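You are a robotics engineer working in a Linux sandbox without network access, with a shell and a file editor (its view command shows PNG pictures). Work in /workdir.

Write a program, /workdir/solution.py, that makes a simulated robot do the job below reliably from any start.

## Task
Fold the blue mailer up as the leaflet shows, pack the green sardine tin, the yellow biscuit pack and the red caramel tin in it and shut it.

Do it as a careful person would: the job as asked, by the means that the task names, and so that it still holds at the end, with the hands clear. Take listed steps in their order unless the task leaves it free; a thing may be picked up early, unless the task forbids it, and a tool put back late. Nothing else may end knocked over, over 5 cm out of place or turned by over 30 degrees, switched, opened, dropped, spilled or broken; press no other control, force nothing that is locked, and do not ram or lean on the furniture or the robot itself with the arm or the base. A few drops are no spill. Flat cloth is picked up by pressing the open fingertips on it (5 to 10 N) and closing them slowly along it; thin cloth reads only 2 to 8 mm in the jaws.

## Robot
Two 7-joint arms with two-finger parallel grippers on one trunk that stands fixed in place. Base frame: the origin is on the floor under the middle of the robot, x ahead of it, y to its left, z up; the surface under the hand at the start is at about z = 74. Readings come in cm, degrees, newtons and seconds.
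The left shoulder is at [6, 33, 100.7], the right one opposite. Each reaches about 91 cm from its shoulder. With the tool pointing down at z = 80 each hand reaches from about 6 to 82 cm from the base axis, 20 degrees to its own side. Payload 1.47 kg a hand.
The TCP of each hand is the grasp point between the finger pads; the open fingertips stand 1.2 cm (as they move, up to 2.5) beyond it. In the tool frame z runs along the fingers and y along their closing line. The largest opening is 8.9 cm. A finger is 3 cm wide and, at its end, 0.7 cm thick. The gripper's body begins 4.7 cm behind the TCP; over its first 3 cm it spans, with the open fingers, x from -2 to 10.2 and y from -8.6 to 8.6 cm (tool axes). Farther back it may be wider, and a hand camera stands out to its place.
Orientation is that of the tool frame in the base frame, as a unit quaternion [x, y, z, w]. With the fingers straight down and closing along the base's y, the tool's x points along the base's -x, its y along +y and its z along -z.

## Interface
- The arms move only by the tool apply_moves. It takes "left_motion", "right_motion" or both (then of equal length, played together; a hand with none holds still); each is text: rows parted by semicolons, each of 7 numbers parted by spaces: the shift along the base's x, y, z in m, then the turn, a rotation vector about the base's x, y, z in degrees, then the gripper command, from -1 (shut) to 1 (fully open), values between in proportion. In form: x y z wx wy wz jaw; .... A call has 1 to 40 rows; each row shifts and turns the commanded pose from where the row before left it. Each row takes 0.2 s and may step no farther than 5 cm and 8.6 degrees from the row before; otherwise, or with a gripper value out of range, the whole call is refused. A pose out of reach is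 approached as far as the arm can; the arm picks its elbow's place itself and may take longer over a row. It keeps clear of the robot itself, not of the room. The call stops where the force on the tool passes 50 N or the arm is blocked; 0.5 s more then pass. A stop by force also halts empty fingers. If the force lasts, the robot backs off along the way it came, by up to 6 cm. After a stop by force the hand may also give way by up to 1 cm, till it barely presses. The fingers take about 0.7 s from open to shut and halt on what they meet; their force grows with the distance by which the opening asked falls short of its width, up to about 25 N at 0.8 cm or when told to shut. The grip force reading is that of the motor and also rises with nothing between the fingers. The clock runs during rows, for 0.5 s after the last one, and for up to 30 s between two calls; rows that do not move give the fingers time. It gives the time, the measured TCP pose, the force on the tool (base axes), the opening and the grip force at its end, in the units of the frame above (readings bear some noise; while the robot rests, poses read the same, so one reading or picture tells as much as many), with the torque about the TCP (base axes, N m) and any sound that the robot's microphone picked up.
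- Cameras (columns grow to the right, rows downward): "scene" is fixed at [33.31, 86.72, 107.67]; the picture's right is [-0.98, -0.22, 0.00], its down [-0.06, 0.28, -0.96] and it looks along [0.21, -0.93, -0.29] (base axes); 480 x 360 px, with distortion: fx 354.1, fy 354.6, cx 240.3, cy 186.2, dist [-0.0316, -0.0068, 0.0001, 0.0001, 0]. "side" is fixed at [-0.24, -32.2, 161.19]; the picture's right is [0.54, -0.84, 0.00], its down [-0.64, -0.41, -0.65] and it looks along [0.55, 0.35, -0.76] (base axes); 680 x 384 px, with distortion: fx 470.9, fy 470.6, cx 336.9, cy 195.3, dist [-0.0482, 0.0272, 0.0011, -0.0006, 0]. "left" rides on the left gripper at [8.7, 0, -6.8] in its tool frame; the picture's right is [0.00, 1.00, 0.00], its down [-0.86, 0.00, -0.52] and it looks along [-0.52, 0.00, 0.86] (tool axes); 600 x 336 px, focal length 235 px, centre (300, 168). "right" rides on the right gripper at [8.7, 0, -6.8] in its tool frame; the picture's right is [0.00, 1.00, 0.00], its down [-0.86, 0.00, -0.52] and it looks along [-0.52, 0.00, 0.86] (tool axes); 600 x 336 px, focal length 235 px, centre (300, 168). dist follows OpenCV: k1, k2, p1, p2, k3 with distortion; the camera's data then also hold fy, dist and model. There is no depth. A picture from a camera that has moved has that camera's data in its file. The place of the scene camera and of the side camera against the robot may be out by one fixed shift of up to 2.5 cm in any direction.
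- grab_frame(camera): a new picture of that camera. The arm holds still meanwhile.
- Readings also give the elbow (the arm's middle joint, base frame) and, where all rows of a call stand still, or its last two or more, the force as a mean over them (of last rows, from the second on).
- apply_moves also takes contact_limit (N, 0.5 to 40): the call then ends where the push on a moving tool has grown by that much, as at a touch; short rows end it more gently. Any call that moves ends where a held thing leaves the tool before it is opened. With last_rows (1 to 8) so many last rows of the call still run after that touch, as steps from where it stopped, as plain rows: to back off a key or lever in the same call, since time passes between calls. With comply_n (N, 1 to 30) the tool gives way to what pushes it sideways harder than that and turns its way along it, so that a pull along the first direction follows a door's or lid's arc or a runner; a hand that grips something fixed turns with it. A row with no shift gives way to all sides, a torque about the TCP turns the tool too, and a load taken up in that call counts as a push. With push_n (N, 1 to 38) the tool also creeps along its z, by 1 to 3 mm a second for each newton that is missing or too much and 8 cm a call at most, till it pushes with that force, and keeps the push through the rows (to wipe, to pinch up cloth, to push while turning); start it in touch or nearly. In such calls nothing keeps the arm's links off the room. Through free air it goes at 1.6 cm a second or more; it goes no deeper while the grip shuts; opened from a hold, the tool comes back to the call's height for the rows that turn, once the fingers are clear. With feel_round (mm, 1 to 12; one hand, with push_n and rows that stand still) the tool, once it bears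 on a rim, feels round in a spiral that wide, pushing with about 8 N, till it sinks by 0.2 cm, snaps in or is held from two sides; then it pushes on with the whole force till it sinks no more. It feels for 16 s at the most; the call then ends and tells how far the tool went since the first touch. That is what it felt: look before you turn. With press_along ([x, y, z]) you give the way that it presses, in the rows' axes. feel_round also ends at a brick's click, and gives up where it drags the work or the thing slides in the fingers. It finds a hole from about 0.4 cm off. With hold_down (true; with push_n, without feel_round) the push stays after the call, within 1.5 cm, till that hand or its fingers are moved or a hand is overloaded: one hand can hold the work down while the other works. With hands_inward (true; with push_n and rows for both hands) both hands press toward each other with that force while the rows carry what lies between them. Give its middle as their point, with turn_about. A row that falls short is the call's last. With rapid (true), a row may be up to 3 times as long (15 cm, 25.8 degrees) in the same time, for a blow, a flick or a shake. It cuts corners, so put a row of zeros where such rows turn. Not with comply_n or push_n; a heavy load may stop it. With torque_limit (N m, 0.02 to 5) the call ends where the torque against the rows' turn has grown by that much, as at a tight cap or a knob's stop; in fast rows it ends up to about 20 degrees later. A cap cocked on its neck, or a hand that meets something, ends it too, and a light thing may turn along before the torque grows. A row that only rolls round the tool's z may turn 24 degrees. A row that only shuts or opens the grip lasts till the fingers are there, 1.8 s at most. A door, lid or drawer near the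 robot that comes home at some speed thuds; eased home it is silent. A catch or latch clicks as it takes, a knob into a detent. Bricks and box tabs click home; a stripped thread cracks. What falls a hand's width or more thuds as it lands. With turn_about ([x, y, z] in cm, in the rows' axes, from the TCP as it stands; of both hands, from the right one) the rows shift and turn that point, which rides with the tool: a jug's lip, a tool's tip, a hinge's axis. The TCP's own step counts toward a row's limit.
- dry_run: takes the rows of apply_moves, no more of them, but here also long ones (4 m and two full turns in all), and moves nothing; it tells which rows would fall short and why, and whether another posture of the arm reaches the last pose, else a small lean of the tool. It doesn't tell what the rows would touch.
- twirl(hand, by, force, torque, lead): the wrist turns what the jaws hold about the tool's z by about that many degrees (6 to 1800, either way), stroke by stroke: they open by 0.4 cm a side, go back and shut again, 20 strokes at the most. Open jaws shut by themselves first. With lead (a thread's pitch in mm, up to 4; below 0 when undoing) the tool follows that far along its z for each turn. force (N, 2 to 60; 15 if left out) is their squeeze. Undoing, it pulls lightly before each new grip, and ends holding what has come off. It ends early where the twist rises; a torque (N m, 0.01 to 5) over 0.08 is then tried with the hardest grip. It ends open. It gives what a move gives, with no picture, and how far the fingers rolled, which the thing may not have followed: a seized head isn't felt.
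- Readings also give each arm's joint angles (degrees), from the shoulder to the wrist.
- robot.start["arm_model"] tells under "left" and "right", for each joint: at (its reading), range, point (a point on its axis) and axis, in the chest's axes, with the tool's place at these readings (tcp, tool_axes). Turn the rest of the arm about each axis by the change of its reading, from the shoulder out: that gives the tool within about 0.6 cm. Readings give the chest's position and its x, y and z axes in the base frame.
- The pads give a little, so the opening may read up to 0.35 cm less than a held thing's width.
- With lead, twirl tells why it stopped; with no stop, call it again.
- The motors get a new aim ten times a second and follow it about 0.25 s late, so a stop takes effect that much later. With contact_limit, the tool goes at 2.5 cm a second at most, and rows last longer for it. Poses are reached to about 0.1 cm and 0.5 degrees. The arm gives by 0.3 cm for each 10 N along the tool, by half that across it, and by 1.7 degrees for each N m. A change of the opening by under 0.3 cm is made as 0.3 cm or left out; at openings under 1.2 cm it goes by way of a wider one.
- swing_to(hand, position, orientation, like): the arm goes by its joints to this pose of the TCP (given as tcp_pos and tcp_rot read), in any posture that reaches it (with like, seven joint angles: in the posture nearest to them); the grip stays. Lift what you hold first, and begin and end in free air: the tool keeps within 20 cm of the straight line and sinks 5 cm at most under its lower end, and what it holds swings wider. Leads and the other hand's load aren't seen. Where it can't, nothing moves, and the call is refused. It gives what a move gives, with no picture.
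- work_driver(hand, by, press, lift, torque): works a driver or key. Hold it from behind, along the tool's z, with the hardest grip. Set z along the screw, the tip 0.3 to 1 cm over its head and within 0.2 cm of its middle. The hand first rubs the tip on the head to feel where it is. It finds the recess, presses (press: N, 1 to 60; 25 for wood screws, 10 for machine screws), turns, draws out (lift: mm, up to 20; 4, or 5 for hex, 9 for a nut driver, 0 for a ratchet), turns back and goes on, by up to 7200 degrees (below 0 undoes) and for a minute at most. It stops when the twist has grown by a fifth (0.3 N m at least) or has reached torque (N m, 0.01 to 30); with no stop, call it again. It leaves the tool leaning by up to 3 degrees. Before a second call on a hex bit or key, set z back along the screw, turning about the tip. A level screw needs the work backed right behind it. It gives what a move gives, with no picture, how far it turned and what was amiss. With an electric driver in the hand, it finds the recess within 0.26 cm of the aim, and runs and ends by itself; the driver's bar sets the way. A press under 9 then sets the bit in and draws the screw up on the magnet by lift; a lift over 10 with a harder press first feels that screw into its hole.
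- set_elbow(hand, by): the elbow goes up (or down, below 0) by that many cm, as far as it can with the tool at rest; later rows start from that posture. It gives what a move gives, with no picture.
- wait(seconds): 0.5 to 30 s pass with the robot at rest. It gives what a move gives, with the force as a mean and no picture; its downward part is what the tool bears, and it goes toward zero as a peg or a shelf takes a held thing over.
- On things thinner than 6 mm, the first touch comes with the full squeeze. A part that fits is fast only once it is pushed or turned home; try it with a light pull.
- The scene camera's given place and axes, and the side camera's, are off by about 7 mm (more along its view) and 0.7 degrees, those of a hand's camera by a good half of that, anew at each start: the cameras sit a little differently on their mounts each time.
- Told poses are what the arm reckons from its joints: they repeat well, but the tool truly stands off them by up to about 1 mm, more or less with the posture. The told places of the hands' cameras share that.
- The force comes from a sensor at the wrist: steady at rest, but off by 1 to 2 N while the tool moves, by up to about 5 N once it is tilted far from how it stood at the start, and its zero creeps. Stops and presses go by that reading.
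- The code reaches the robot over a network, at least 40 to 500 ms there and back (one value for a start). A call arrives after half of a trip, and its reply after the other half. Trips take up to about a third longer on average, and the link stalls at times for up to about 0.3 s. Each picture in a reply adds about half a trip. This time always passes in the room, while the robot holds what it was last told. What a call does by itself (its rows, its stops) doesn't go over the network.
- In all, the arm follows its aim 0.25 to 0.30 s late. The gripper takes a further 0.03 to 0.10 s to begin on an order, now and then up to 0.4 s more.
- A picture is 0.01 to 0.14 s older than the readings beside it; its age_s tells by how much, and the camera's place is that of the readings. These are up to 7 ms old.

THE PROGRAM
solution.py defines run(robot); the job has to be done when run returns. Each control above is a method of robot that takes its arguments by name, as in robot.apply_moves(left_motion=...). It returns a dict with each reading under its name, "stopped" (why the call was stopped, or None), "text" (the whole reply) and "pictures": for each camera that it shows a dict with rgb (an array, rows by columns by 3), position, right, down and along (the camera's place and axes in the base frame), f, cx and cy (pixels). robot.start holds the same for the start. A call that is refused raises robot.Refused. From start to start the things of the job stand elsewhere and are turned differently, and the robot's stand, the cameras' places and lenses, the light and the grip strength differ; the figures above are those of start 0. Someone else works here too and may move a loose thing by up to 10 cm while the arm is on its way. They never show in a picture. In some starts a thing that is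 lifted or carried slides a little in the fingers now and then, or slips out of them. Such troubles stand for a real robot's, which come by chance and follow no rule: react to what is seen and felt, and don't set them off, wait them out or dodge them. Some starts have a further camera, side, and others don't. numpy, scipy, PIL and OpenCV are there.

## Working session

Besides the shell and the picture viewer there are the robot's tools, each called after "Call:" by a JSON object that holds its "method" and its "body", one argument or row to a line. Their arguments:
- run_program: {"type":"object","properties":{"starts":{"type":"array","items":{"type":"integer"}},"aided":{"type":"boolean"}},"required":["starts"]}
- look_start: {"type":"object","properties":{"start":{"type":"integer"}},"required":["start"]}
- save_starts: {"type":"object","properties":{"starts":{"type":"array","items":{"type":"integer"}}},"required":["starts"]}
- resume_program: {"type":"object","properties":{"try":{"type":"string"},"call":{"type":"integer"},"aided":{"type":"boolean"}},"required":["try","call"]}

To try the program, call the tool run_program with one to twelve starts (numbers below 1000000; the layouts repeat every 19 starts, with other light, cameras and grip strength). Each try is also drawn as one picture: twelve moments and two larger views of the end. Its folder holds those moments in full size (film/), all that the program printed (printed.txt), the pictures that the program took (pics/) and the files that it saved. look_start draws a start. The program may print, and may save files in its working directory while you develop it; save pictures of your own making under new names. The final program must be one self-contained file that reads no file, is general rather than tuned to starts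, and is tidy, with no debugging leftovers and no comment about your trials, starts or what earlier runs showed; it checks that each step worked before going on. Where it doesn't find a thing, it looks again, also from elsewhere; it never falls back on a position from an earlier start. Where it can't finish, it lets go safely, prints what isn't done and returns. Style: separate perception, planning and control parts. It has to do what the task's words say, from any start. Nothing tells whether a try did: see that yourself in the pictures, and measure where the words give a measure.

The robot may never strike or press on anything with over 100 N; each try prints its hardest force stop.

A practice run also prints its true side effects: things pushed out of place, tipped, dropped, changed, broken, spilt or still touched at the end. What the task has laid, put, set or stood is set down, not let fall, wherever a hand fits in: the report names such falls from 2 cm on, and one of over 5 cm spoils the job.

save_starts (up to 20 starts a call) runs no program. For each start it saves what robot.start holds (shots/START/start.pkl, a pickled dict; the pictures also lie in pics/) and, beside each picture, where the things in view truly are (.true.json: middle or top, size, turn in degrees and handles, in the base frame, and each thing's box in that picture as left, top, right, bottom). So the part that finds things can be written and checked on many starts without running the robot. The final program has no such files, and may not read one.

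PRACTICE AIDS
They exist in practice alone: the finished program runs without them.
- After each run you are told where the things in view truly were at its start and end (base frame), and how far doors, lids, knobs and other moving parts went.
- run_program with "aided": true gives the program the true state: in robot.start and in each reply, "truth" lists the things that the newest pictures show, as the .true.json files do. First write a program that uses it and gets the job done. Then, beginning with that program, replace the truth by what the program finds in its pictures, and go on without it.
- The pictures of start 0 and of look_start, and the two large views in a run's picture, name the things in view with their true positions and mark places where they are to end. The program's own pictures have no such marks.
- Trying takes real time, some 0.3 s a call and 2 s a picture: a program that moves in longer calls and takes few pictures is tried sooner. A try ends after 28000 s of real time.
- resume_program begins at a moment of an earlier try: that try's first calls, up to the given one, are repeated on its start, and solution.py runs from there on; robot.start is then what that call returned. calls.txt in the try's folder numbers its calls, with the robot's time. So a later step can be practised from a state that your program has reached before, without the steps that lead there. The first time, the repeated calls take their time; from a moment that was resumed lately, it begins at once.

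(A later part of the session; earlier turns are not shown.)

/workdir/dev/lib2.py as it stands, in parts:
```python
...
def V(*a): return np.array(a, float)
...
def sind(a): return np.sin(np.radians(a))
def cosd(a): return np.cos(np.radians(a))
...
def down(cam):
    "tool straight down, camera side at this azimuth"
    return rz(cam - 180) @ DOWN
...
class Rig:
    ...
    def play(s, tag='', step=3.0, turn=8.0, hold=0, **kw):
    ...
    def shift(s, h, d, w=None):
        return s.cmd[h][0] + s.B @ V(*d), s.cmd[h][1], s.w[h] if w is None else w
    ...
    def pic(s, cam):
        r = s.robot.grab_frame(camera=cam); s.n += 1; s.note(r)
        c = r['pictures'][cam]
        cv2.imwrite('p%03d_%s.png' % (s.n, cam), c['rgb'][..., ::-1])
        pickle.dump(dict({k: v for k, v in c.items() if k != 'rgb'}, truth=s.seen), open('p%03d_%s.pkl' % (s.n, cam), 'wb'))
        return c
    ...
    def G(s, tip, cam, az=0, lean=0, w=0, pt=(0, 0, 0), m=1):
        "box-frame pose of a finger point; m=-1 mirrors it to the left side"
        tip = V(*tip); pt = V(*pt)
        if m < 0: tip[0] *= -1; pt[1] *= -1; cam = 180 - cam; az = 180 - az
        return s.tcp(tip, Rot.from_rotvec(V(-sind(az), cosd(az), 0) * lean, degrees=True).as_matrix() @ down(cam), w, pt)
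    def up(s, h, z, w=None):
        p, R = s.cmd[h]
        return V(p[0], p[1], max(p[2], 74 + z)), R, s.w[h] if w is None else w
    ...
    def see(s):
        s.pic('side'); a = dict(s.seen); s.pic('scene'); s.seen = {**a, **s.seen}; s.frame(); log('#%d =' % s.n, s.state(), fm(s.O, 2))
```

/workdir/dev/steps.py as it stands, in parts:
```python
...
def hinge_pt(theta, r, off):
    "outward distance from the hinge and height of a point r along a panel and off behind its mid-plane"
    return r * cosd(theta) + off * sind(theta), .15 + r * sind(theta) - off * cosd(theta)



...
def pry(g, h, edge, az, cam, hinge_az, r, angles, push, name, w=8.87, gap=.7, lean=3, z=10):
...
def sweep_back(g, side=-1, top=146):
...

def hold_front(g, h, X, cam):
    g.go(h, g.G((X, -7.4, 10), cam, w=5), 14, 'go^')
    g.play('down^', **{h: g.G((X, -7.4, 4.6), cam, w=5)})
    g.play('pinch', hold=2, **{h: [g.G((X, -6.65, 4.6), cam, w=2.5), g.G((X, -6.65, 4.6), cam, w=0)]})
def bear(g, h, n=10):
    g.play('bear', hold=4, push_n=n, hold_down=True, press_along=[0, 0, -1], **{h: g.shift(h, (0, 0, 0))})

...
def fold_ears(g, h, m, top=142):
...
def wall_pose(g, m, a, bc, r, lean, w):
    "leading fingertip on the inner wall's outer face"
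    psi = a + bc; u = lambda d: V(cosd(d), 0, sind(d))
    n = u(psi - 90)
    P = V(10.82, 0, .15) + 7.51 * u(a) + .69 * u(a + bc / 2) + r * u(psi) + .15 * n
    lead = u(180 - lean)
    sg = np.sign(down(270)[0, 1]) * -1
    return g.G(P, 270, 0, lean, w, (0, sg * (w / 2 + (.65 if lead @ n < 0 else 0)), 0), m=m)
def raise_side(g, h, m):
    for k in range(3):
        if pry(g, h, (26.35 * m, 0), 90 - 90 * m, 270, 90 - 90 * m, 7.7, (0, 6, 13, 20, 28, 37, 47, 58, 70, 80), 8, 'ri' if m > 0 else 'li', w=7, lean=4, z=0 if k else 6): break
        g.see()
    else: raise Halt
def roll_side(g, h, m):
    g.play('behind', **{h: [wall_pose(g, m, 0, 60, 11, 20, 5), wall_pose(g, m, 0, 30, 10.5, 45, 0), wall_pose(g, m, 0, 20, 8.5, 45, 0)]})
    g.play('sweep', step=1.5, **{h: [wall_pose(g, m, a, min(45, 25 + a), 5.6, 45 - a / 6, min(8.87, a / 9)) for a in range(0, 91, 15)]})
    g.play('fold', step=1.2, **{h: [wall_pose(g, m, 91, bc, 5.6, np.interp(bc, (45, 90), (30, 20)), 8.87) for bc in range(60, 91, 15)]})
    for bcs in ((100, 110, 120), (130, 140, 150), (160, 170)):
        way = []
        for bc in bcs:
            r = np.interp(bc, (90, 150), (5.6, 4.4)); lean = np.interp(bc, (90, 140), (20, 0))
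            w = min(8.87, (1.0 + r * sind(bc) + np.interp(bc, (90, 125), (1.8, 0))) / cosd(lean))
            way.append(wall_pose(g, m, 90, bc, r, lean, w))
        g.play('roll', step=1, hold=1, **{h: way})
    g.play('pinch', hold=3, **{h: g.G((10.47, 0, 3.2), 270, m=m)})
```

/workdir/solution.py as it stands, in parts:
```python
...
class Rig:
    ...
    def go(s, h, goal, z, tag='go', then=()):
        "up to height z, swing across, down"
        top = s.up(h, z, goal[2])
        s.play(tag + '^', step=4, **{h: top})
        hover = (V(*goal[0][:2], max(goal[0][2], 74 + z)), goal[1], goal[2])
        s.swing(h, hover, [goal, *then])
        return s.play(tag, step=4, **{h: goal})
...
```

Call:
{"method": "resume_program", "body": {
  "try": "036_start7",
  "call": 128,
  "aided": true
}}

```text
start 7: the program ran to its end; ended at 325 s after 31 calls; force stops 0; side effects: gift mailer front is still touched; picture: runs/038_start7/film.png
truly, at the start (base frame, cm): blue mailer middle [53.8, 21.2, 74.1], turned -96.0 degrees; green sardine tin middle [47.0, -22.1, 76.0], turned -68.0 degrees; blue mailer inside top [54.2, 21.2, 74.3], turned -96.0 degrees; yellow biscuit pack middle [55.8, -18.5, 76.0], turned -68.0 degrees; red caramel tin middle [64.4, -15.0, 76.0], turned -68.0 degrees; blue mailer front wall middle [43.5, 22.4, 74.1], turned to 0.0 degrees (shut 90.0, open 0.0); blue mailer right front ear middle [42.2, 8.9, 74.1], turned to -0.0 degrees (shut 90.0, open 0.0); goods board middle [56.2, -18.3, 74.5], turned -68.0 degrees; blue mailer right outer wall middle [52.3, 6.7, 74.1], turned to 0.0 degrees (shut 90.0, open 0.0); blue mailer right wall top middle [51.8, 2.7, 74.1], turned to 0.0 degrees (shut 90.0, open 0.0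); blue mailer right inner wall middle [51.4, -1.3, 74.1], turned to 0.0 degrees (shut 90.0, open 0.0); blue mailer left front ear middle [45.1, 35.8, 74.1], turned to -0.0 degrees (shut 90.0, open 0.0); blue mailer back wall middle [64.2, 20.1, 74.1], turned to -0.0 degrees (shut 90.0, open 0.0); blue mailer right back ear middle [62.6, 6.7, 74.1], turned to 0.0 degrees (shut 90.0, open 0.0); blue mailer left outer wall middle [55.4, 35.8, 74.1], turned to 0.0 degrees (shut 90.0, open 0.0); blue mailer left wall top middle [55.8, 39.8, 74.1], turned to 0.0 degrees (shut 90.0, open 0.0)
truly, at the end (base frame, cm): blue mailer middle [44.1, 24.6, 74.1], turned -92.0 degrees; green sardine tin middle [47.0, -22.1, 76.0], turned -68.0 degrees; blue mailer inside top [44.5, 24.6, 74.3], turned -92.0 degrees; yellow biscuit pack middle [55.8, -18.5, 76.0], turned -68.0 degrees; red caramel tin middle [64.4, -15.0, 76.0], turned -68.0 degrees; blue mailer front wall middle [37.4, 24.9, 77.9], turned to 89.6 degrees (shut 90.0, open 0.0); blue mailer left front ear middle [37.8, 38.4, 77.8], turned to -1.0 degrees (shut 90.0, open 0.0); blue mailer left outer wall middle [44.6, 39.2, 74.2], turned to 0.1 degrees (shut 90.0, open 0.0); blue mailer right lid wing middle [54.6, 11.7, 87.5], turned to 0.0 degrees (shut 90.0, open 0.0); blue mailer left wall top middle [44.7, 43.3, 74.2], turned to -0.0 degrees (shut 90.0, open 0.0); blue mailer back wall middle [51.9, 24.4, 77.7], turned to 71.9 degrees (shut 90.0, open 0.0); blue mailer right back ear middle [48.8, 12.9, 78.5], turned to 68.7 degrees (shut 90.0, open 0.0); blue mailer left back ear middle [52.3, 37.9, 77.6], turned to -0.5 degrees (shut 90.0, open 0.0); blue mailer right front ear middle [40.0, 13.8, 77.8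], turned to 81.2 degrees (shut 90.0, open 0.0); blue mailer lid middle [55.0, 24.3, 87.5], turned to 0.3 degrees (shut 90.0, open 0.0); blue mailer tuck flap middle [58.1, 24.2, 96.9], turned to -0.0 degrees (shut 90.0, open 0.0)
truly, parts that move: blue mailer front wall turns from 90 (shut) to 0 (open) degrees: 0 at the start, 0 to 90 on the way, 89.6 at the end; blue mailer right front ear turns from 90 (shut) to 0 (open) degrees: -0 at the start, -0 to 90.9 on the way, 81.2 at the end; blue mailer right outer wall turns from 90 (shut) to 0 (open) degrees: 0 at the start, 0 to 0.9 on the way, 0.9 at the end; blue mailer right wall top turns from 90 (shut) to 0 (open) degrees: 0 at the start, -0.3 to 14.9 on the way, 1 at the end; blue mailer right inner wall turns from 90 (shut) to 0 (open) degrees: 0 at the start, 0 to 73.3 on the way, 34.9 at the end; blue mailer left front ear turns from 90 (shut) to 0 (open) degrees: -0 at the start, -1.1 to -0 on the way, -1 at the end; blue mailer back wall turns from 90 (shut) to 0 (open) degrees: -0 at the start, -0 to 72.3 on the way, 71.9 at the end; blue mailer right back ear turns from 90 (shut) to 0 (open) degrees: 0 at the start, 0 to 79 on the way, 68.7 at the end
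```

```bash
cd /workdir; ./L 400
```

```text
#130 = F=90 B=72 lfe=-1 rfe=81 rbe=79 box=(44.0,24.5,74.2) y-92 t0 (44.04,24.50,74.00)
#132 swing r [42, 18, -1, 120, 0, 42, -137] 
#146 off t=300 r:(17.4,-.1,8.7) e(.03,-.09,-.10) f(-.3,.5,.4) l:f(-4,-1,9) | F=90 B=72 lfe=-1 rfe=81 rbe=79 ri=35 box=(44.0,24.7,74.2) y-92 t0 
 pry ri z0 -0.07 give 1.04 0:0 A7.7 N-2.3 6:3 A6.5 N0.5 13:7 A8.2 N0.2 20:10 A6.5 N1.2 28:14 A9.6 N1.8 37:20 A7.2 N2.2 47:31 A8.2 N2.0 58:46 A8.7 N1.6 70:60 A6.0 N1.3 80:73 A7.6 N1.6
#148 = F=90 B=72 lfe=-1 rfe=81 rbe=79 ri=35 box=(44.0,24.6,74.2) y-92 t0 (44.04,24.64,74.00)
#149 behind t=306 r:(27.5,-.0,2.5) e(.01,-.02,-.11) f(-.9,-.1,.7) l:f(1,-0,8) | F=90 B=72 lfe=-1 rfe=81 rbe=79 ri=35 box=(44.1,24.6,74.1) y-92 t0 
#150 sweep t=310 r:(11.1,.1,9.8) e(.03,.06,-.03) f(-.4,-.4,.7) l:f(-0,-1,10) | F=90 B=72 lfe=-1 rfe=81 rbe=79 ro=1 rt=1 ri=35 box=(44.1,24.6,74.2) y-92 t0 
#151 fold t=313 r:(8.8,-.1,6.6) e(.01,-.08,-.02) f(-.1,-.0,.8) l:f(-1,-3,13) | F=90 B=72 lfe=-1 rfe=81 rbe=79 ro=1 rt=1 ri=35 
#152 roll t=315 r:(8.6,-.1,5.2) e(.01,-.06,-.08) f(-.1,.5,.6) l:f(-1,-3,12) | F=90 B=72 lfe=-1 rfe=83 rbe=79 ro=1 rt=1 ri=35 
#153 roll t=316 r:(9.4,-.0,4.0) e(.04,-.06,-.08) f(-.2,.3,.5) l:f(-2,-1,10) | F=90 B=72 lfe=-1 rfe=87 rbe=79 ro=1 rt=1 ri=35 
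#154 roll t=318 r:(10.2,.0,3.4) e(.11,.01,-.04) f(-.1,.4,.7) l:f(-1,-1,10) | F=90 B=72 lfe=-1 rfe=86 rbe=77 ro=1 rt=1 ri=35 
#155 pinch t=320 r:(10.5,.0,3.3) e(.01,.00,.14) f(.9,.1,3.9) l:f(-2,-0,10) | F=90 B=72 lfe=-1 rfe=91 rbe=77 ro=1 rt=1 ri=35 
#156 open t=322 r:(10.5,.0,3.2) e(.02,-.01,-.05) f(-.1,.3,.3) l:f(-2,-1,9) | F=90 B=72 lfe=-1 rfe=81 rbe=69 ro=1 rt=1 ri=35 
#157 up t=324 r:(10.5,-.1,17.5) e(.05,-.07,-.08) f(-.0,.3,.5) l:f(1,0,8) | F=90 B=72 lfe=-1 rfe=81 rbe=69 box=(44.1,24.6,74.1) y-92 t0 
#159 = F=90 B=72 lfe=-1 rfe=81 rbe=69 box=(44.1,24.6,74.2) y-92 t0 (44.06,24.65,74.00)
```

```bash
cd /workdir; python3 - <<'E'
s=open('dev/steps.py').read()
i=s.index('def raise_side'); 
s=s[:i]+'''def raise_side(g, h, m):
    nm = 'r' if m > 0 else 'l'
    for k in range(3):
        if pry(g, h, (26.35 * m, 0), 90 - 90 * m, 270, 90 - 90 * m, 7.7, (0, 6, 13, 20, 28, 37, 47, 58), 8, nm + 'i', w=7, lean=4, z=0 if k else 6): break
        g.see()
    else: raise Halt
    def edge(th, over, r, w, lean=20):
        d, z = hinge_pt(th, r, .15)
        return g.G((19.0 + d, 0, z), 270, 0, lean, w, (0, -SG * w / 2, -over), m=m)
    g.play('under^', **{h: [g.G((27.7, 0, 4), 270, 0, 20, 5, (0, -SG * 2.5, 0), m=m), g.G((27.4, 0, .6), 270, 0, 20, 5, (0, -SG * 2.5, 0), m=m)]})
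    g.play('sweep', step=1, **{h: [edge(th, .6 + (th - 8) / 32, 7.0, 5 - (th - 8) / 25) for th in range(10, 71, 5)]})
    def held(a, psi, w=0):
        u = lambda d: V(cosd(d), 0, sind(d))
        return g.G(V(10.82, 0, .15) + 8.2 * u(a) + 4.6 * u(psi), 270, 0, 90 - psi, w, m=m)
    g.play('grip', step=.5, hold=2, **{h: [held(0, 70, 1.5), held(0, 70)]})
    for aa in ((10, 20, 30), (45, 60, 75), (82, 88)):
        g.play('lift', step=1, **{h: [held(a, 70 + a * .4) for a in aa]})
    g.play('open', hold=2, **{h: held(88, 105, 6)})
    g.play('up', **{h: g.shift(h, (0, 0, 5))})
SG = -np.sign(down(270)[0, 1])
'''+s[s.index('def roll_side'):]
open('dev/steps.py','w').write(s)
E
./X <<'E'
def main(robot):
    g = Rig(robot, 132); g.see()
    raise_side(g, 'right', 1)
    g.see()
E
python3 -c "
exec(open('dev/lib2.py').read().replace(\"open('log.txt', 'w')\",'None')); print(down(270))"
```

```text
[[-2.22044605e-16 -1.00000000e+00  0.00000000e+00]
 [-1.00000000e+00  2.22044605e-16  0.00000000e+00]
 [ 0.00000000e+00  0.00000000e+00 -1.00000000e+00]]
```

Call:
{"method": "resume_program", "body": {
  "try": "038_start7",
  "call": 132,
  "aided": true
}}

```text
start 7: the program ran to its end; ended at 316 s after 23 calls; force stops 0; side effects: gift mailer front is still touched; picture: runs/039_start7/film.png
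truly, at the start (base frame, cm): blue mailer middle [53.8, 21.2, 74.1], turned -96.0 degrees; green sardine tin middle [47.0, -22.1, 76.0], turned -68.0 degrees; blue mailer inside top [54.2, 21.2, 74.3], turned -96.0 degrees; yellow biscuit pack middle [55.8, -18.5, 76.0], turned -68.0 degrees; red caramel tin middle [64.4, -15.0, 76.0], turned -68.0 degrees; blue mailer front wall middle [43.5, 22.4, 74.1], turned to 0.0 degrees (shut 90.0, open 0.0); blue mailer right front ear middle [42.2, 8.9, 74.1], turned to -0.0 degrees (shut 90.0, open 0.0); goods board middle [56.2, -18.3, 74.5], turned -68.0 degrees; blue mailer right outer wall middle [52.3, 6.7, 74.1], turned to 0.0 degrees (shut 90.0, open 0.0); blue mailer right wall top middle [51.8, 2.7, 74.1], turned to 0.0 degrees (shut 90.0, open 0.0); blue mailer right inner wall middle [51.4, -1.3, 74.1], turned to 0.0 degrees (shut 90.0, open 0.0); blue mailer left front ear middle [45.1, 35.8, 74.1], turned to -0.0 degrees (shut 90.0, open 0.0); blue mailer back wall middle [64.2, 20.1, 74.1], turned to -0.0 degrees (shut 90.0, open 0.0); blue mailer right back ear middle [62.6, 6.7, 74.1], turned to 0.0 degrees (shut 90.0, open 0.0); blue mailer left outer wall middle [55.4, 35.8, 74.1], turned to 0.0 degrees (shut 90.0, open 0.0); blue mailer left wall top middle [55.8, 39.8, 74.1], turned to 0.0 degrees (shut 90.0, open 0.0)
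truly, at the end (base frame, cm): blue mailer middle [44.1, 24.4, 74.5], turned -92.0 degrees; green sardine tin middle [47.0, -22.1, 76.0], turned -68.0 degrees; blue mailer inside top [44.5, 24.4, 74.6], turned -92.0 degrees; yellow biscuit pack middle [55.8, -18.5, 76.0], turned -68.0 degrees; red caramel tin middle [64.4, -15.0, 76.0], turned -68.0 degrees; blue mailer front wall middle [37.4, 24.8, 78.2], turned to 89.5 degrees (shut 90.0, open 0.0); blue mailer left front ear middle [37.8, 38.3, 77.7], turned to -1.0 degrees (shut 90.0, open 0.0); blue mailer left outer wall middle [44.6, 39.0, 74.1], turned to 1.8 degrees (shut 90.0, open 0.0); blue mailer right lid wing middle [55.0, 11.9, 88.1], turned to 0.0 degrees (shut 90.0, open 0.0); blue mailer right inner wall middle [43.4, 6.0, 83.7], turned to 22.4 degrees (shut 90.0, open 0.0); blue mailer right back ear middle [48.8, 13.3, 79.3], turned to 79.1 degrees (shut 90.0, open 0.0); blue mailer left wall top middle [44.8, 43.1, 74.2], turned to 1.2 degrees (shut 90.0, open 0.0); blue mailer right wall top middle [43.5, 7.7, 80.1], turned to 1.2 degrees (shut 90.0, open 0.0); blue mailer right front ear middle [40.0, 13.9, 78.5], turned to 85.7 degrees (shut 90.0, open 0.0); blue mailer back wall middle [52.0, 24.2, 78.0], turned to 70.3 degrees (shut 90.0, open 0.0); blue mailer lid middle [55.4, 24.4, 87.7], turned to 0.2 degrees (shut 90.0, open 0.0)
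truly, parts that move: blue mailer front wall turns from 90 (shut) to 0 (open) degrees: 0 at the start, 0 to 89.9 on the way, 89.5 at the end; blue mailer right front ear turns from 90 (shut) to 0 (open) degrees: -0 at the start, -0 to 89.5 on the way, 85.7 at the end; blue mailer right outer wall turns from 90 (shut) to 0 (open) degrees: 0 at the start, 0 to 88.3 on the way, 71.3 at the end; blue mailer right wall top turns from 90 (shut) to 0 (open) degrees: 0 at the start, -1.1 to 14.8 on the way, 1.2 at the end; blue mailer right inner wall turns from 90 (shut) to 0 (open) degrees: 0 at the start, 0 to 47.1 on the way, 22.4 at the end; blue mailer left front ear turns from 90 (shut) to 0 (open) degrees: -0 at the start, -1.1 to -0 on the way, -1 at the end; blue mailer back wall turns from 90 (shut) to 0 (open) degrees: -0 at the start, -0 to 72.3 on the way, 70.3 at the end; blue mailer right back ear turns from 90 (shut) to 0 (open) degrees: 0 at the start, 0 to 89 on the way, 79.1 at the end
```

```bash
cd /workdir; ./L 400
```

```text
#134 = F=90 B=72 lfe=-1 rfe=81 rbe=79 box=(44.1,24.5,74.2) y-92 t0 (44.06,24.50,74.00)
#145 off t=297 r:(20.4,.0,7.7) e(.00,.04,-.04) f(-.1,.5,.6) l:f(-3,-1,9) | F=90 B=72 lfe=-1 rfe=81 rbe=79 rt=-1 ri=18 box=(44.0,24.7,74.2) y-92 t0 
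 pry ri z0 -0.07 give 0.94 0:0 A7.6 N-1.8 6:3 A6.5 N0.8 13:6 A7.0 N1.0 20:10 A8.2 N1.7 28:14 A7.8 N1.9 37:21 A8.3 N2.4 47:32 A8.8 N2.2 58:45 A7.1 N1.6
#147 sweep t=302 r:(19.6,-.0,4.7) e(.06,-.01,-.05) f(.6,-.6,1.0) l:f(-2,-1,11) | F=90 B=72 lfe=-1 rfe=81 rbe=79 ro=10 rt=11 ri=42 box=(44.1,24.7,74.1) y-92 t0 
#148 grip t=305 r:(20.2,-.1,4.5) e(-.38,-.07,.04) f(-6.2,-.8,.4) l:f(4,-1,11) | F=90 B=72 lfe=-1 rfe=81 rbe=79 ro=10 rt=12 ri=47 box=(44.1,24.4,74.2) y-92 t0 
#149 lift t=307 r:(18.3,-.1,8.6) e(-.26,-.09,-.16) f(-4.7,.4,-4.0) l:f(4,-0,10) | F=89 B=72 lfe=-1 rfe=85 rbe=79 lo=2 ro=34 rt=8 ri=37 box=(44.2,24.2,74.5) y-92 t2 
#150 lift t=310 r:(12.2,.1,12.5) e(.03,.06,-.09) f(.1,.5,-5.4) l:f(1,0,12) | F=90 B=71 lfe=-1 rfe=89 rbe=84 lo=2 lt=1 ro=76 rt=1 ri=20 box=(44.3,24.2,74.9) y-92 t3 
#151 lift t=312 r:(10.0,.0,12.8) e(.08,.02,.01) f(1.8,.6,-5.0) l:f(0,1,10) | F=90 lfe=-1 rfe=90 rbe=89 lo=2 lt=2 ro=88 rt=-1 ri=14 box=(44.3,24.3,75.1) y-92 t4 
#152 open t=313 r:(9.9,.1,12.8) e(-.03,.05,.06) f(.6,.6,.9) l:f(2,-1,10) | F=90 lfe=-1 rfe=88 rbe=82 lo=2 lt=1 ro=71 rt=2 ri=24 box=(44.1,24.4,74.5) y-92 t2 
#153 up t=315 r:(10.0,.0,17.7) e(.08,.03,-.07) f(.5,.1,.1) l:f(2,-1,10) | F=90 B=70 lfe=-1 rfe=86 rbe=79 lo=2 lt=1 rt=1 ri=22 
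#155 = F=90 B=70 lfe=-1 rfe=86 rbe=79 lo=2 lt=1 rt=1 ri=22 (44.08,24.40,74.00)
```

```bash
cd /workdir; python3 - <<'E'
s=open('dev/steps.py').read()
i=s.index('def roll_side'); 
s=s[:i]+'''def roll_side(g, h, m):
    g.play('behind', **{h: [g.up(h, 18), g.G((25, 0, 17), 270, 0, 20, m=m), g.G((25, 0, 7), 270, 0, 45, m=m)]})
    g.play('sweep', step=1.5, **{h: [wall_pose(g, m, a, min(45, a - 10), 5.0, 45 - (a - 30) / 4, 8.87 * np.clip((a - 45) / 45, 0, 1)) for a in range(30, 91, 10)]})
    g.play('fold', step=1.2, **{h: [wall_pose(g, m, 91, bc, 5.6, np.interp(bc, (45, 90), (30, 20)), 8.87) for bc in range(60, 91, 15)]})
    for bcs in ((100, 110, 120), (130, 140, 150), (160, 170)):
        way = []
        for bc in bcs:
            r = np.interp(bc, (90, 150), (5.6, 4.4)); lean = np.interp(bc, (90, 140), (20, 0))
            w = min(8.87, (1.0 + r * sind(bc) + np.interp(bc, (90, 125), (1.8, 0))) / cosd(lean))
            way.append(wall_pose(g, m, 90, bc, r, lean, w))
        g.play('roll', step=1, hold=1, **{h: way})
    g.play('pinch', hold=3, **{h: g.G((10.47, 0, 3.2), 270, m=m)})
'''
open('dev/steps.py','w').write(s)
E
./X <<'E'
def main(robot):
    g = Rig(robot, 155); g.see()
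    roll_side(g, 'right', 1)
    g.pic('right')
    g.play('open', hold=2, right=g.shift('right', (0, 0, 0), 4))
    g.play('up', right=g.up('right', 20))
    g.see(); g.pic('right')
E
```

```text
(no output)
```

Call:
{"method": "resume_program", "body": {
  "try": "039_start7",
  "call": 155,
  "aided": true
}}

```text
start 7: the program ran to its end; ended at 341 s after 15 calls; force stops 0; side effects: gift mailer front is still touched; gift mailer right inner is still touched; picture: runs/040_start7/film.png
truly, at the start (base frame, cm): blue mailer middle [53.8, 21.2, 74.1], turned -96.0 degrees; green sardine tin middle [47.0, -22.1, 76.0], turned -68.0 degrees; blue mailer inside top [54.2, 21.2, 74.3], turned -96.0 degrees; yellow biscuit pack middle [55.8, -18.5, 76.0], turned -68.0 degrees; red caramel tin middle [64.4, -15.0, 76.0], turned -68.0 degrees; blue mailer front wall middle [43.5, 22.4, 74.1], turned to 0.0 degrees (shut 90.0, open 0.0); blue mailer right front ear middle [42.2, 8.9, 74.1], turned to -0.0 degrees (shut 90.0, open 0.0); goods board middle [56.2, -18.3, 74.5], turned -68.0 degrees; blue mailer right outer wall middle [52.3, 6.7, 74.1], turned to 0.0 degrees (shut 90.0, open 0.0); blue mailer right wall top middle [51.8, 2.7, 74.1], turned to 0.0 degrees (shut 90.0, open 0.0); blue mailer right inner wall middle [51.4, -1.3, 74.1], turned to 0.0 degrees (shut 90.0, open 0.0); blue mailer left front ear middle [45.1, 35.8, 74.1], turned to -0.0 degrees (shut 90.0, open 0.0); blue mailer back wall middle [64.2, 20.1, 74.1], turned to -0.0 degrees (shut 90.0, open 0.0); blue mailer right back ear middle [62.6, 6.7, 74.1], turned to 0.0 degrees (shut 90.0, open 0.0); blue mailer left outer wall middle [55.4, 35.8, 74.1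], turned to 0.0 degrees (shut 90.0, open 0.0); blue mailer left wall top middle [55.8, 39.8, 74.1], turned to 0.0 degrees (shut 90.0, open 0.0)
truly, at the end (base frame, cm): blue mailer middle [44.1, 24.5, 74.2], turned -92.0 degrees; green sardine tin middle [47.0, -22.1, 76.0], turned -68.0 degrees; blue mailer inside top [44.5, 24.5, 74.3], turned -92.0 degrees; yellow biscuit pack middle [55.8, -18.5, 76.0], turned -68.0 degrees; red caramel tin middle [64.4, -15.0, 76.0], turned -68.0 degrees; blue mailer right inner wall middle [43.8, 14.9, 83.3], turned to 80.3 degrees (shut 90.0, open 0.0); blue mailer right wall top middle [43.7, 11.5, 81.7], turned to 5.7 degrees (shut 90.0, open 0.0); blue mailer front wall middle [37.4, 24.7, 77.9], turned to 89.5 degrees (shut 90.0, open 0.0); blue mailer left front ear middle [37.8, 38.2, 77.8], turned to -1.0 degrees (shut 90.0, open 0.0); blue mailer right outer wall middle [43.7, 12.6, 77.8], turned to 73.4 degrees (shut 90.0, open 0.0); blue mailer right front ear middle [40.1, 14.0, 77.8], turned to 88.5 degrees (shut 90.0, open 0.0); blue mailer right back ear middle [48.7, 13.5, 78.5], turned to 83.2 degrees (shut 90.0, open 0.0); blue mailer right lid wing middle [54.9, 11.6, 87.5], turned to 0.0 degrees (shut 90.0, open 0.0); blue mailer left outer wall middle [44.6, 39.1, 74.2], turned to 0.3 degrees (shut 90.0, open 0.0); blue mailer lid middle [55.3, 24.1, 87.4], turned to 0.0 degrees (shut 90.0, open 0.0); blue mailer left wall top middle [44.7, 43.2, 74.2], turned to 1.2 degrees (shut 90.0, open 0.0)
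truly, parts that move: blue mailer front wall turns from 90 (shut) to 0 (open) degrees: 0 at the start, 0 to 89.9 on the way, 89.5 at the end; blue mailer right front ear turns from 90 (shut) to 0 (open) degrees: -0 at the start, -0 to 90 on the way, 88.5 at the end; blue mailer right outer wall turns from 90 (shut) to 0 (open) degrees: 0 at the start, 0 to 90.3 on the way, 73.4 at the end; blue mailer right wall top turns from 90 (shut) to 0 (open) degrees: 0 at the start, -1.1 to 15.3 on the way, 5.7 at the end; blue mailer right inner wall turns from 90 (shut) to 0 (open) degrees: 0 at the start, 0 to 106.4 on the way, 80.3 at the end; blue mailer left front ear turns from 90 (shut) to 0 (open) degrees: -0 at the start, -1.1 to -0 on the way, -1 at the end; blue mailer back wall turns from 90 (shut) to 0 (open) degrees: -0 at the start, -0 to 72.3 on the way, 71.3 at the end; blue mailer right back ear turns from 90 (shut) to 0 (open) degrees: 0 at the start, 0 to 91.8 on the way, 83.2 at the end
```

```bash
cd /workdir; ./L 400; cat dev/show.py; ls runs/040*
```

```text
#157 = F=90 B=70 lfe=-1 rfe=86 rbe=79 lo=2 lt=1 rt=1 ri=22 box=(44.1,24.4,74.5) y-92 t2 (44.08,24.40,74.00)
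#158 behind t=321 r:(24.9,.0,7.0) e(-.05,.02,.01) f(-.6,-.1,.7) l:f(1,-1,10) | F=90 B=70 lfe=-1 rfe=86 rbe=79 lo=1 lt=1 ro=39 rt=1 ri=22 box=(44.1,24.4,74.4) y-92 t1 
#159 sweep t=326 r:(11.5,.0,9.4) e(-.02,.01,-.05) f(.2,.4,1.7) l:f(2,-0,10) | F=90 B=70 lfe=-1 rfe=90 rbe=91 lo=1 lt=1 ro=90 rt=8 ri=38 box=(44.1,24.4,74.3) y-92 t1 
#160 fold t=328 r:(8.8,-.1,6.6) e(-.01,-.07,-.06) f(.6,-.3,2.1) l:f(2,0,9) | F=90 B=70 lfe=-1 rfe=90 rbe=92 lo=1 lt=1 ro=90 rt=15 ri=77 box=(44.1,24.5,74.3) y-92 t1 
#161 roll t=330 r:(8.2,-.1,5.8) e(-.41,-.09,.54) f(-3.1,-.3,8.7) l:f(2,-0,9) | F=90 B=70 lfe=-1 rfe=90 rbe=90 ro=90 rt=7 ri=103 box=(44.1,24.5,74.1) y-92 t0 
#162 roll t=332 r:(8.2,-.1,5.9) e(-1.10,-.10,1.55) f(-8.8,-1.2,17.9) l:f(1,0,10) | F=90 B=70 lfe=-1 rfe=90 rbe=90 ro=90 rt=8 ri=105 
#163 roll t=333 r:(8.4,-.1,5.9) e(-1.64,-.13,2.18) f(-15.4,.5,24.8) l:f(2,0,9) | F=89 B=70 lfe=-1 rfe=90 rbe=90 ro=90 rt=8 ri=105 box=(44.1,24.4,74.1) y-92 t0 
#164 pinch t=336 r:(8.5,-.1,5.8) e(-1.82,-.16,2.40) f(-17.3,-.4,26.5) l:f(7,-1,10) | F=90 B=71 lfe=-1 rfe=90 rbe=90 ro=90 rt=9 ri=106 box=(44.1,24.3,74.1) y-92 t0 
#166 open t=338 r:(8.6,-.1,5.7) e(-1.77,-.15,2.32) f(-17.3,-.3,25.2) l:f(7,-0,9) | F=90 B=71 lfe=-1 rfe=90 rbe=90 ro=90 rt=10 ri=106 
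#167 up t=339 r:(10.4,-.1,10.0) e(-.03,-.06,-7.64) f(.5,.5,.4) l:f(2,0,10) | F=90 lfe=-1 rfe=89 rbe=84 lt=1 ro=75 rt=6 ri=80 box=(44.1,24.4,74.2) y-92 t0 ['stopped in row 3 (right hand): the held thing left the tool; the commanded pose is now the measured one']
#169 = F=90 B=71 lfe=-1 rfe=88 rbe=83 lt=1 ro=74 rt=6 ri=80 (44.10,24.42,74.00)
import sys,glob,cv2,numpy as np
# show.py run scale cols names...
import os
if os.path.exists('/workdir/pics/a.png'): os.remove('/workdir/pics/a.png')
run=sorted(glob.glob('/workdir/runs/*'))[-1] if sys.argv[1]=='-' else glob.glob('/workdir/runs/%03d_*'%int(sys.argv[1]))[0]
sc=float(sys.argv[2]); cols=int(sys.argv[3]); ims=[]
names=sys.argv[4:]
fs=[]
if not names: fs=sorted(glob.glob(run+'/p[0-9]*.png'))
for n in names:
    fs+=sorted(glob.glob(run+'/p%03d_*.png'%int(n))) if n.isdigit() else sorted(glob.glob(run+'/'+n))
for f in fs:
    im=cv2.imread(f); im=cv2.resize(im,None,fx=sc,fy=sc,interpolation=cv2.INTER_CUBIC if sc>1 else cv2.INTER_AREA)
    cv2.putText(im,f.split('/')[-1][:-4],(5,20),0,.6,(0,0,255),2); ims.append(im)
H=max(i.shape[0] for i in ims);W=max(i.shape[1] for i in ims)
ims=[cv2.copyMakeBorder(i,0,H-i.shape[0],0,W-i.shape[1],0) for i in ims]
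while len(ims)%cols: ims.append(ims[0]*0)
cv2.imwrite('/workdir/pics/a.png',np.vstack([np.hstack(ims[i:i+cols]) for i in range(0,len(ims),cols)]))
calls.txt
film
film.png
log.txt
p156_side.pkl
p156_side.png
p157_scene.pkl
p157_scene.png
p165_right.pkl
p165_right.png
p168_side.pkl
p168_side.png
p169_scene.pkl
p169_scene.png
p170_right.pkl
p170_right.png
pics
printed.txt
solution.py
```

```bash
cd /workdir; python3 dev/show.py - 1.3 2 165 168 169 170
```

```text
(no output)
```

View /workdir/pics/a.png

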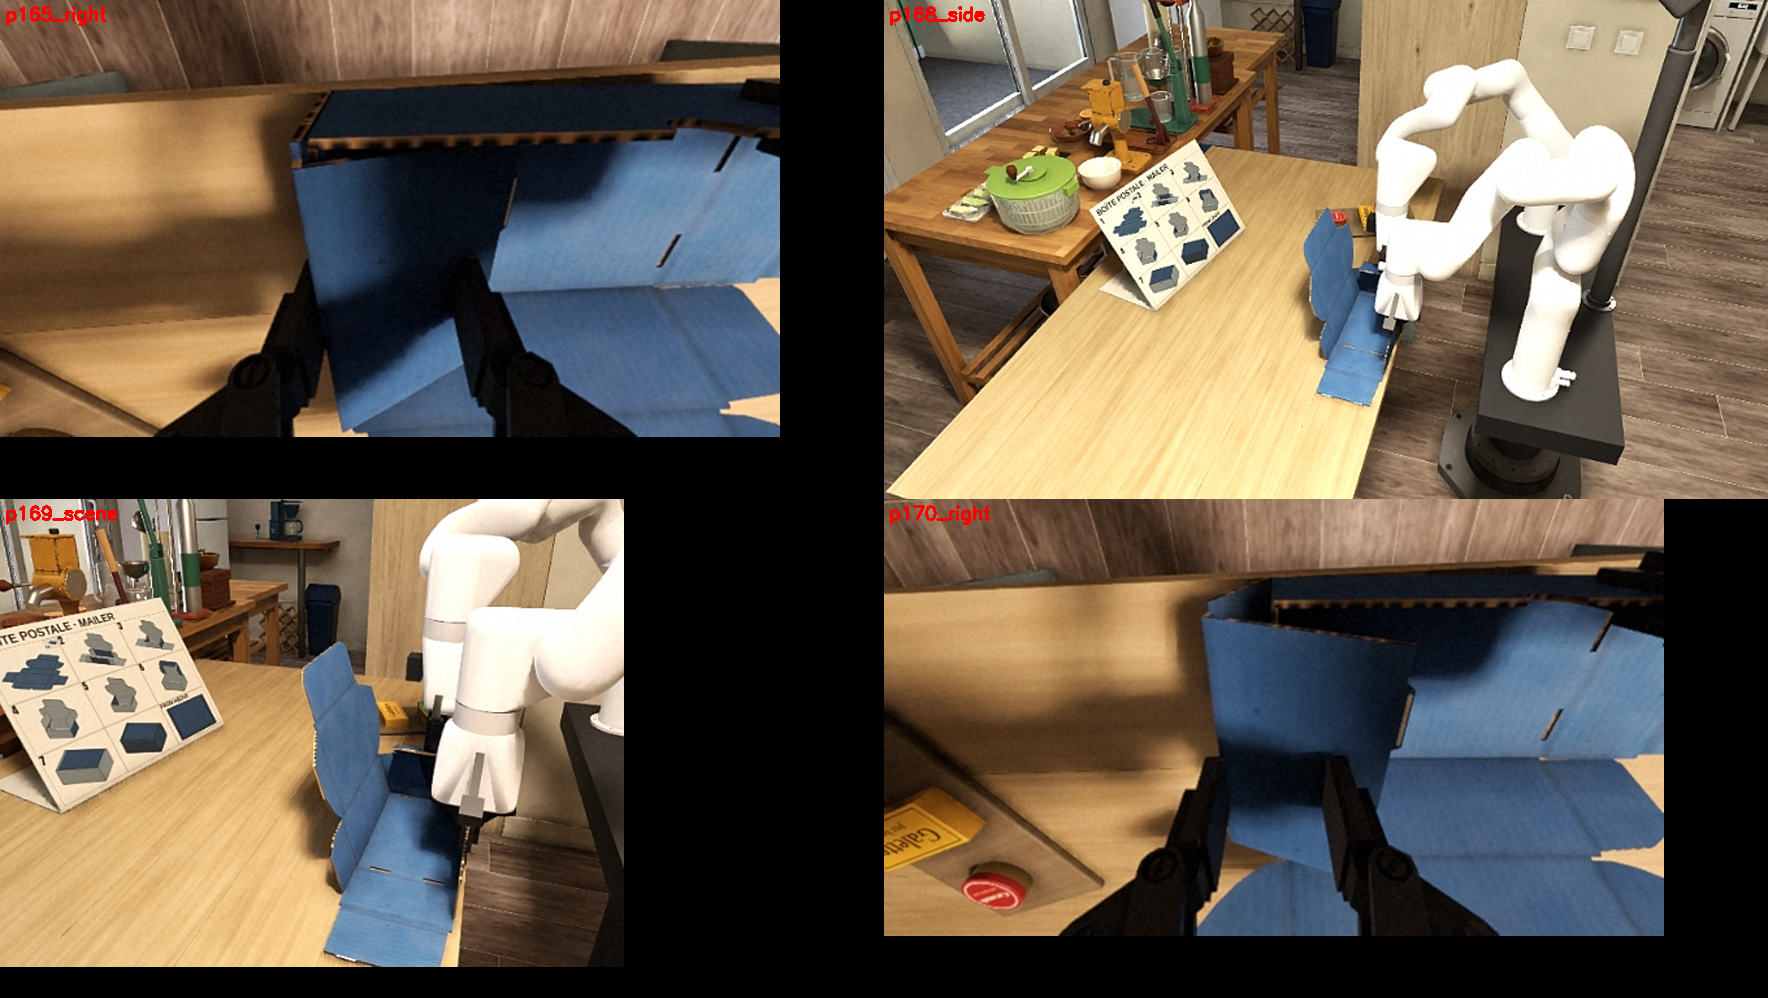

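```bash
cd /workdir; python3 - <<'E'
s=open('dev/steps.py').read()
i=s.index("    def edge(th, over, r, w, lean=20):\n        d, z = hinge_pt(th, r, .15)\n        return g.G((19.0"); j=s.index('SG = -np.sign')
s=s[:i]+'''    u = lambda d: V(cosd(d), 0, sind(d))
    def tip(a, bc, r, lean, w=5): return g.G(V(10.82, 0, .15) + 8.2 * u(a) + r * u(a + bc) + .15 * u(a + bc - 90), 270, 0, lean, w, (0, -SG * w / 2, 0), m=m)
    g.play('under^', **{h: [tip(0, 30, 10, 20), tip(0, 7, 8.6, 40)]})
    g.play('in', step=1, **{h: [tip(0, 8, 6.5, 40), tip(0, 18, 5.3, 40), tip(0, 35, 4.5, 40)]})
    g.play('lift', step=1, **{h: [tip(a, 40, 4.3, max(0, 40 - a)) for a in range(10, 81, 10)]})
    g.play('up', **{h: [tip(60, 30, 5, 0), g.G((18, 0, 18), 270, w=5, m=m)]})
'''+s[j:]
s=s.replace("def hold_front(g, h, X, cam):\n    g.go(h, g.G((X, -7.4, 10), cam, w=5), 14, 'go^')","def hold_front(g, h, X, cam):\n    g.go(h, g.G((X * 5, -8, 20), cam, w=5), 14, 'go^')\n    g.play('go^', **{h: g.G((X, -7.4, 10), cam, w=5)})")
open('dev/steps.py','w').write(s)
E
tail -12 runs/035_start7/solution.py; cat runs/035_start7/log.txt | cut -c1-250;  tail -12 runs/036_start7/solution.py
```

```text
    g.go('right', g.G((22.5, 0, 1.5), 0, w=8.87), 14); g.press('right', 25)
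    g.see()
    g.play('over', step=2, left=[at(th) for th in np.linspace(30, top, 19)[1:]])
    g.robot.wait(seconds=15); g.n += 1
    g.play('back', step=2, left=[at(th) for th in np.linspace(top, 80, 11)[1:]])
    g.play('out', left=[at(80, -24)])
def main(robot):
    g = Rig(robot, 83)
    for side in (1, -1):
        log(side, lid_push(g, 0, side=side)[1][:, 0].round(1), g.posture('left', [lid_push(g, 0, -22, side)] + [lid_push(g, th, side=side) for th in range(0, 141, 20)]).round())
    sweep_back(g, -1)
    g.see()
   margin left -19.8 [-41.  68.  27.  55.  23.  85. -32.]
1 [1. 0. 0.] [-41.  68.  27.  55.  23.  85. -32.]
-1 [-1. -0.  0.] [-28.  66.  -0.  54.  46.  92. 140.]
#85 = F=82 B=13 lfe=-1 rfe=-1 L=-2 lw=1 box=(43.9,24.8,74.1) y-90 t0 (43.88,24.82,74.00)
#87 swing l [-28, 55, -3, 50, 48, 104, 150] 
#89 in t=172 l:(-8.9,23.3,4.7) e(-.47,.12,.15) f(-5.7,3.1,1.0) r:f(3,-3,21) | F=82 B=15 lfe=-1 rfe=-1 L=-2 lw=1 box=(44.0,24.6,74.1) y-92 t0 
#90 sweep t=176 l:(-11.0,7.7,16.6) e(.04,-.03,-.02) f(.0,1.3,.7) r:f(3,-1,19) | F=82 B=82 rfe=-1 L=6 lw=7 box=(44.1,24.6,74.1) y-92 t0 
#91 back t=179 l:(-9.9,19.1,11.2) e(.01,-.01,-.07) f(-.7,.0,-.2) r:f(3,-2,20) | F=82 B=35 lfe=-1 rfe=-1 L=1 lw=2 
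#93 swing r [44, 14, -1, 114, 0, 52, 133] 
#94 go t=187 r:(22.5,.0,1.5) e(-.03,-.00,.06) f(.3,.4,.3) | B=34 rfe=-1 L=1 lw=2 box=(43.9,24.5,74.2) y-92 t0 
#97 ease t=193 r:(22.5,-.0,.1) e(-.02,-.05,.75) f(-.2,-1.0,25.5) | B=34 rfe=-1 L=1 lw=2 
#99 = B=34 rfe=-1 L=1 lw=2 (43.89,24.51,74.00)
#100 over t=199 l:(-10.9,-6.1,10.7) e(.11,-.02,-.04) f(-.1,1.3,.9) r:f(0,-1,26) | lfe=-1 rfe=-1 L=6 lw=3 
#102 back t=218 l:(-11.0,8.8,16.5) e(.05,-.03,-.03) f(-.1,.3,.2) r:f(0,-2,26) | B=79 rfe=-1 L=1 lw=2 box=(43.9,24.5,74.1) y-92 t0 
#103 out t=220 l:(-23.9,8.8,16.5) e(.10,-.07,-.01) f(-.2,-.1,.4) r:f(1,-2,26) | B=75 rfe=-1 lw=2 box=(43.9,24.5,74.2) y-92 t0 
#105 = F=82 B=75 rfe=-1 lw=2 (43.86,24.50,74.00)
    g = Rig(robot, 105); g.see()
    hold_front(g, 'left', -6, 180); bear(g, 'left')
    g.play('up^', right=g.up('right', 10))
    g.see()
    fold_ears(g, 'right', 1)
    g.see()
    raise_side(g, 'right', 1)
    g.see()
    roll_side(g, 'right', 1)
    g.play('open', hold=2, right=g.shift('right', (0, 0, 0), 4))
    g.play('up', right=g.up('right', 20))
    g.see()
```

```bash
cd /workdir; ./X <<'E'
def main(robot):
    g = Rig(robot, 83)
    sweep_back(g, -1, 152)
    g.see()
    hold_front(g, 'left', -6, 180); bear(g, 'left')
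    g.play('up^', right=g.up('right', 10))
    g.see()
    fold_ears(g, 'right', 1)
    g.see()
    g.go('right', g.G((24, 0, 5), 270, w=7), 8, 'go^')
    raise_side(g, 'right', 1)
    g.see()
    roll_side(g, 'right', 1)
    g.pic('right')
    g.play('open', hold=2, right=g.shift('right', (0, 0, 0), 4))
    g.play('up', right=g.up('right', 20))
    g.see(); g.pic('right')
E
```

```text
(no output)
```

Call:
{"method": "resume_program", "body": {
  "try": "034_start7",
  "call": 83,
  "aided": true
}}

```text
start 7: the program ran to its end; ended at 336 s after 77 calls; force stops 0; side effects: gift mailer front is still touched; picture: runs/041_start7/film.png
truly, at the start (base frame, cm): blue mailer middle [53.8, 21.2, 74.1], turned -96.0 degrees; green sardine tin middle [47.0, -22.1, 76.0], turned -68.0 degrees; blue mailer inside top [54.2, 21.2, 74.3], turned -96.0 degrees; yellow biscuit pack middle [55.8, -18.5, 76.0], turned -68.0 degrees; red caramel tin middle [64.4, -15.0, 76.0], turned -68.0 degrees; blue mailer front wall middle [43.5, 22.4, 74.1], turned to 0.0 degrees (shut 90.0, open 0.0); blue mailer right front ear middle [42.2, 8.9, 74.1], turned to -0.0 degrees (shut 90.0, open 0.0); goods board middle [56.2, -18.3, 74.5], turned -68.0 degrees; blue mailer right outer wall middle [52.3, 6.7, 74.1], turned to 0.0 degrees (shut 90.0, open 0.0); blue mailer right wall top middle [51.8, 2.7, 74.1], turned to 0.0 degrees (shut 90.0, open 0.0); blue mailer right inner wall middle [51.4, -1.3, 74.1], turned to 0.0 degrees (shut 90.0, open 0.0); blue mailer left front ear middle [45.1, 35.8, 74.1], turned to -0.0 degrees (shut 90.0, open 0.0); blue mailer back wall middle [64.2, 20.1, 74.1], turned to -0.0 degrees (shut 90.0, open 0.0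); blue mailer right back ear middle [62.6, 6.7, 74.1], turned to 0.0 degrees (shut 90.0, open 0.0); blue mailer left outer wall middle [55.4, 35.8, 74.1], turned to 0.0 degrees (shut 90.0, open 0.0); blue mailer left wall top middle [55.8, 39.8, 74.1], turned to 0.0 degrees (shut 90.0, open 0.0)
truly, at the end (base frame, cm): blue mailer middle [43.9, 24.9, 74.2], turned -90.0 degrees; green sardine tin middle [47.0, -22.1, 76.0], turned -68.0 degrees; blue mailer inside top [44.3, 24.9, 74.3], turned -90.0 degrees; yellow biscuit pack middle [55.8, -18.5, 76.0], turned -68.0 degrees; red caramel tin middle [64.4, -15.0, 76.0], turned -68.0 degrees; blue mailer front wall middle [37.2, 24.9, 77.9], turned to 89.5 degrees (shut 90.0, open 0.0); blue mailer left front ear middle [37.3, 38.4, 77.8], turned to 1.3 degrees (shut 90.0, open 0.0); blue mailer right lid wing middle [52.9, 12.4, 88.0], turned to 0.0 degrees (shut 90.0, open 0.0); blue mailer right inner wall middle [44.0, 10.9, 83.5], turned to 66.7 degrees (shut 90.0, open 0.0); blue mailer left outer wall middle [43.9, 39.5, 74.2], turned to 0.4 degrees (shut 90.0, open 0.0); blue mailer tuck flap middle [53.8, 24.9, 97.8], turned to 0.0 degrees (shut 90.0, open 0.0); blue mailer lid middle [52.8, 24.9, 87.9], turned to 7.4 degrees (shut 90.0, open 0.0); blue mailer right wall top middle [44.0, 9.0, 80.1], turned to 7.6 degrees (shut 90.0, open 0.0); blue mailer back wall middle [51.4, 24.9, 77.8], turned to 77.2 degrees (shut 90.0, open 0.0); blue mailer left wall top middle [43.9, 43.6, 74.2], turned to -0.0 degrees (shut 90.0, open 0.0); blue mailer left back ear middle [51.4, 38.4, 77.7], turned to -1.2 degrees (shut 90.0, open 0.0)
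truly, parts that move: blue mailer front wall turns from 90 (shut) to 0 (open) degrees: 0 at the start, 0 to 90.2 on the way, 89.5 at the end; blue mailer right front ear turns from 90 (shut) to 0 (open) degrees: -0 at the start, -1.1 to 90 on the way, 89.6 at the end; blue mailer right outer wall turns from 90 (shut) to 0 (open) degrees: 0 at the start, -3.8 to 90.3 on the way, 89.7 at the end; blue mailer right wall top turns from 90 (shut) to 0 (open) degrees: 0 at the start, -0.2 to 20.5 on the way, 7.6 at the end; blue mailer right inner wall turns from 90 (shut) to 0 (open) degrees: 0 at the start, 0 to 119.8 on the way, 66.7 at the end; blue mailer left front ear turns from 90 (shut) to 0 (open) degrees: -0 at the start, -2.5 to 1.4 on the way, 1.3 at the end; blue mailer back wall turns from 90 (shut) to 0 (open) degrees: -0 at the start, -0 to 81 on the way, 77.2 at the end; blue mailer right back ear turns from 90 (shut) to 0 (open) degrees: 0 at the start, -6.8 to 139.7 on the way, 89.5 at the end
```

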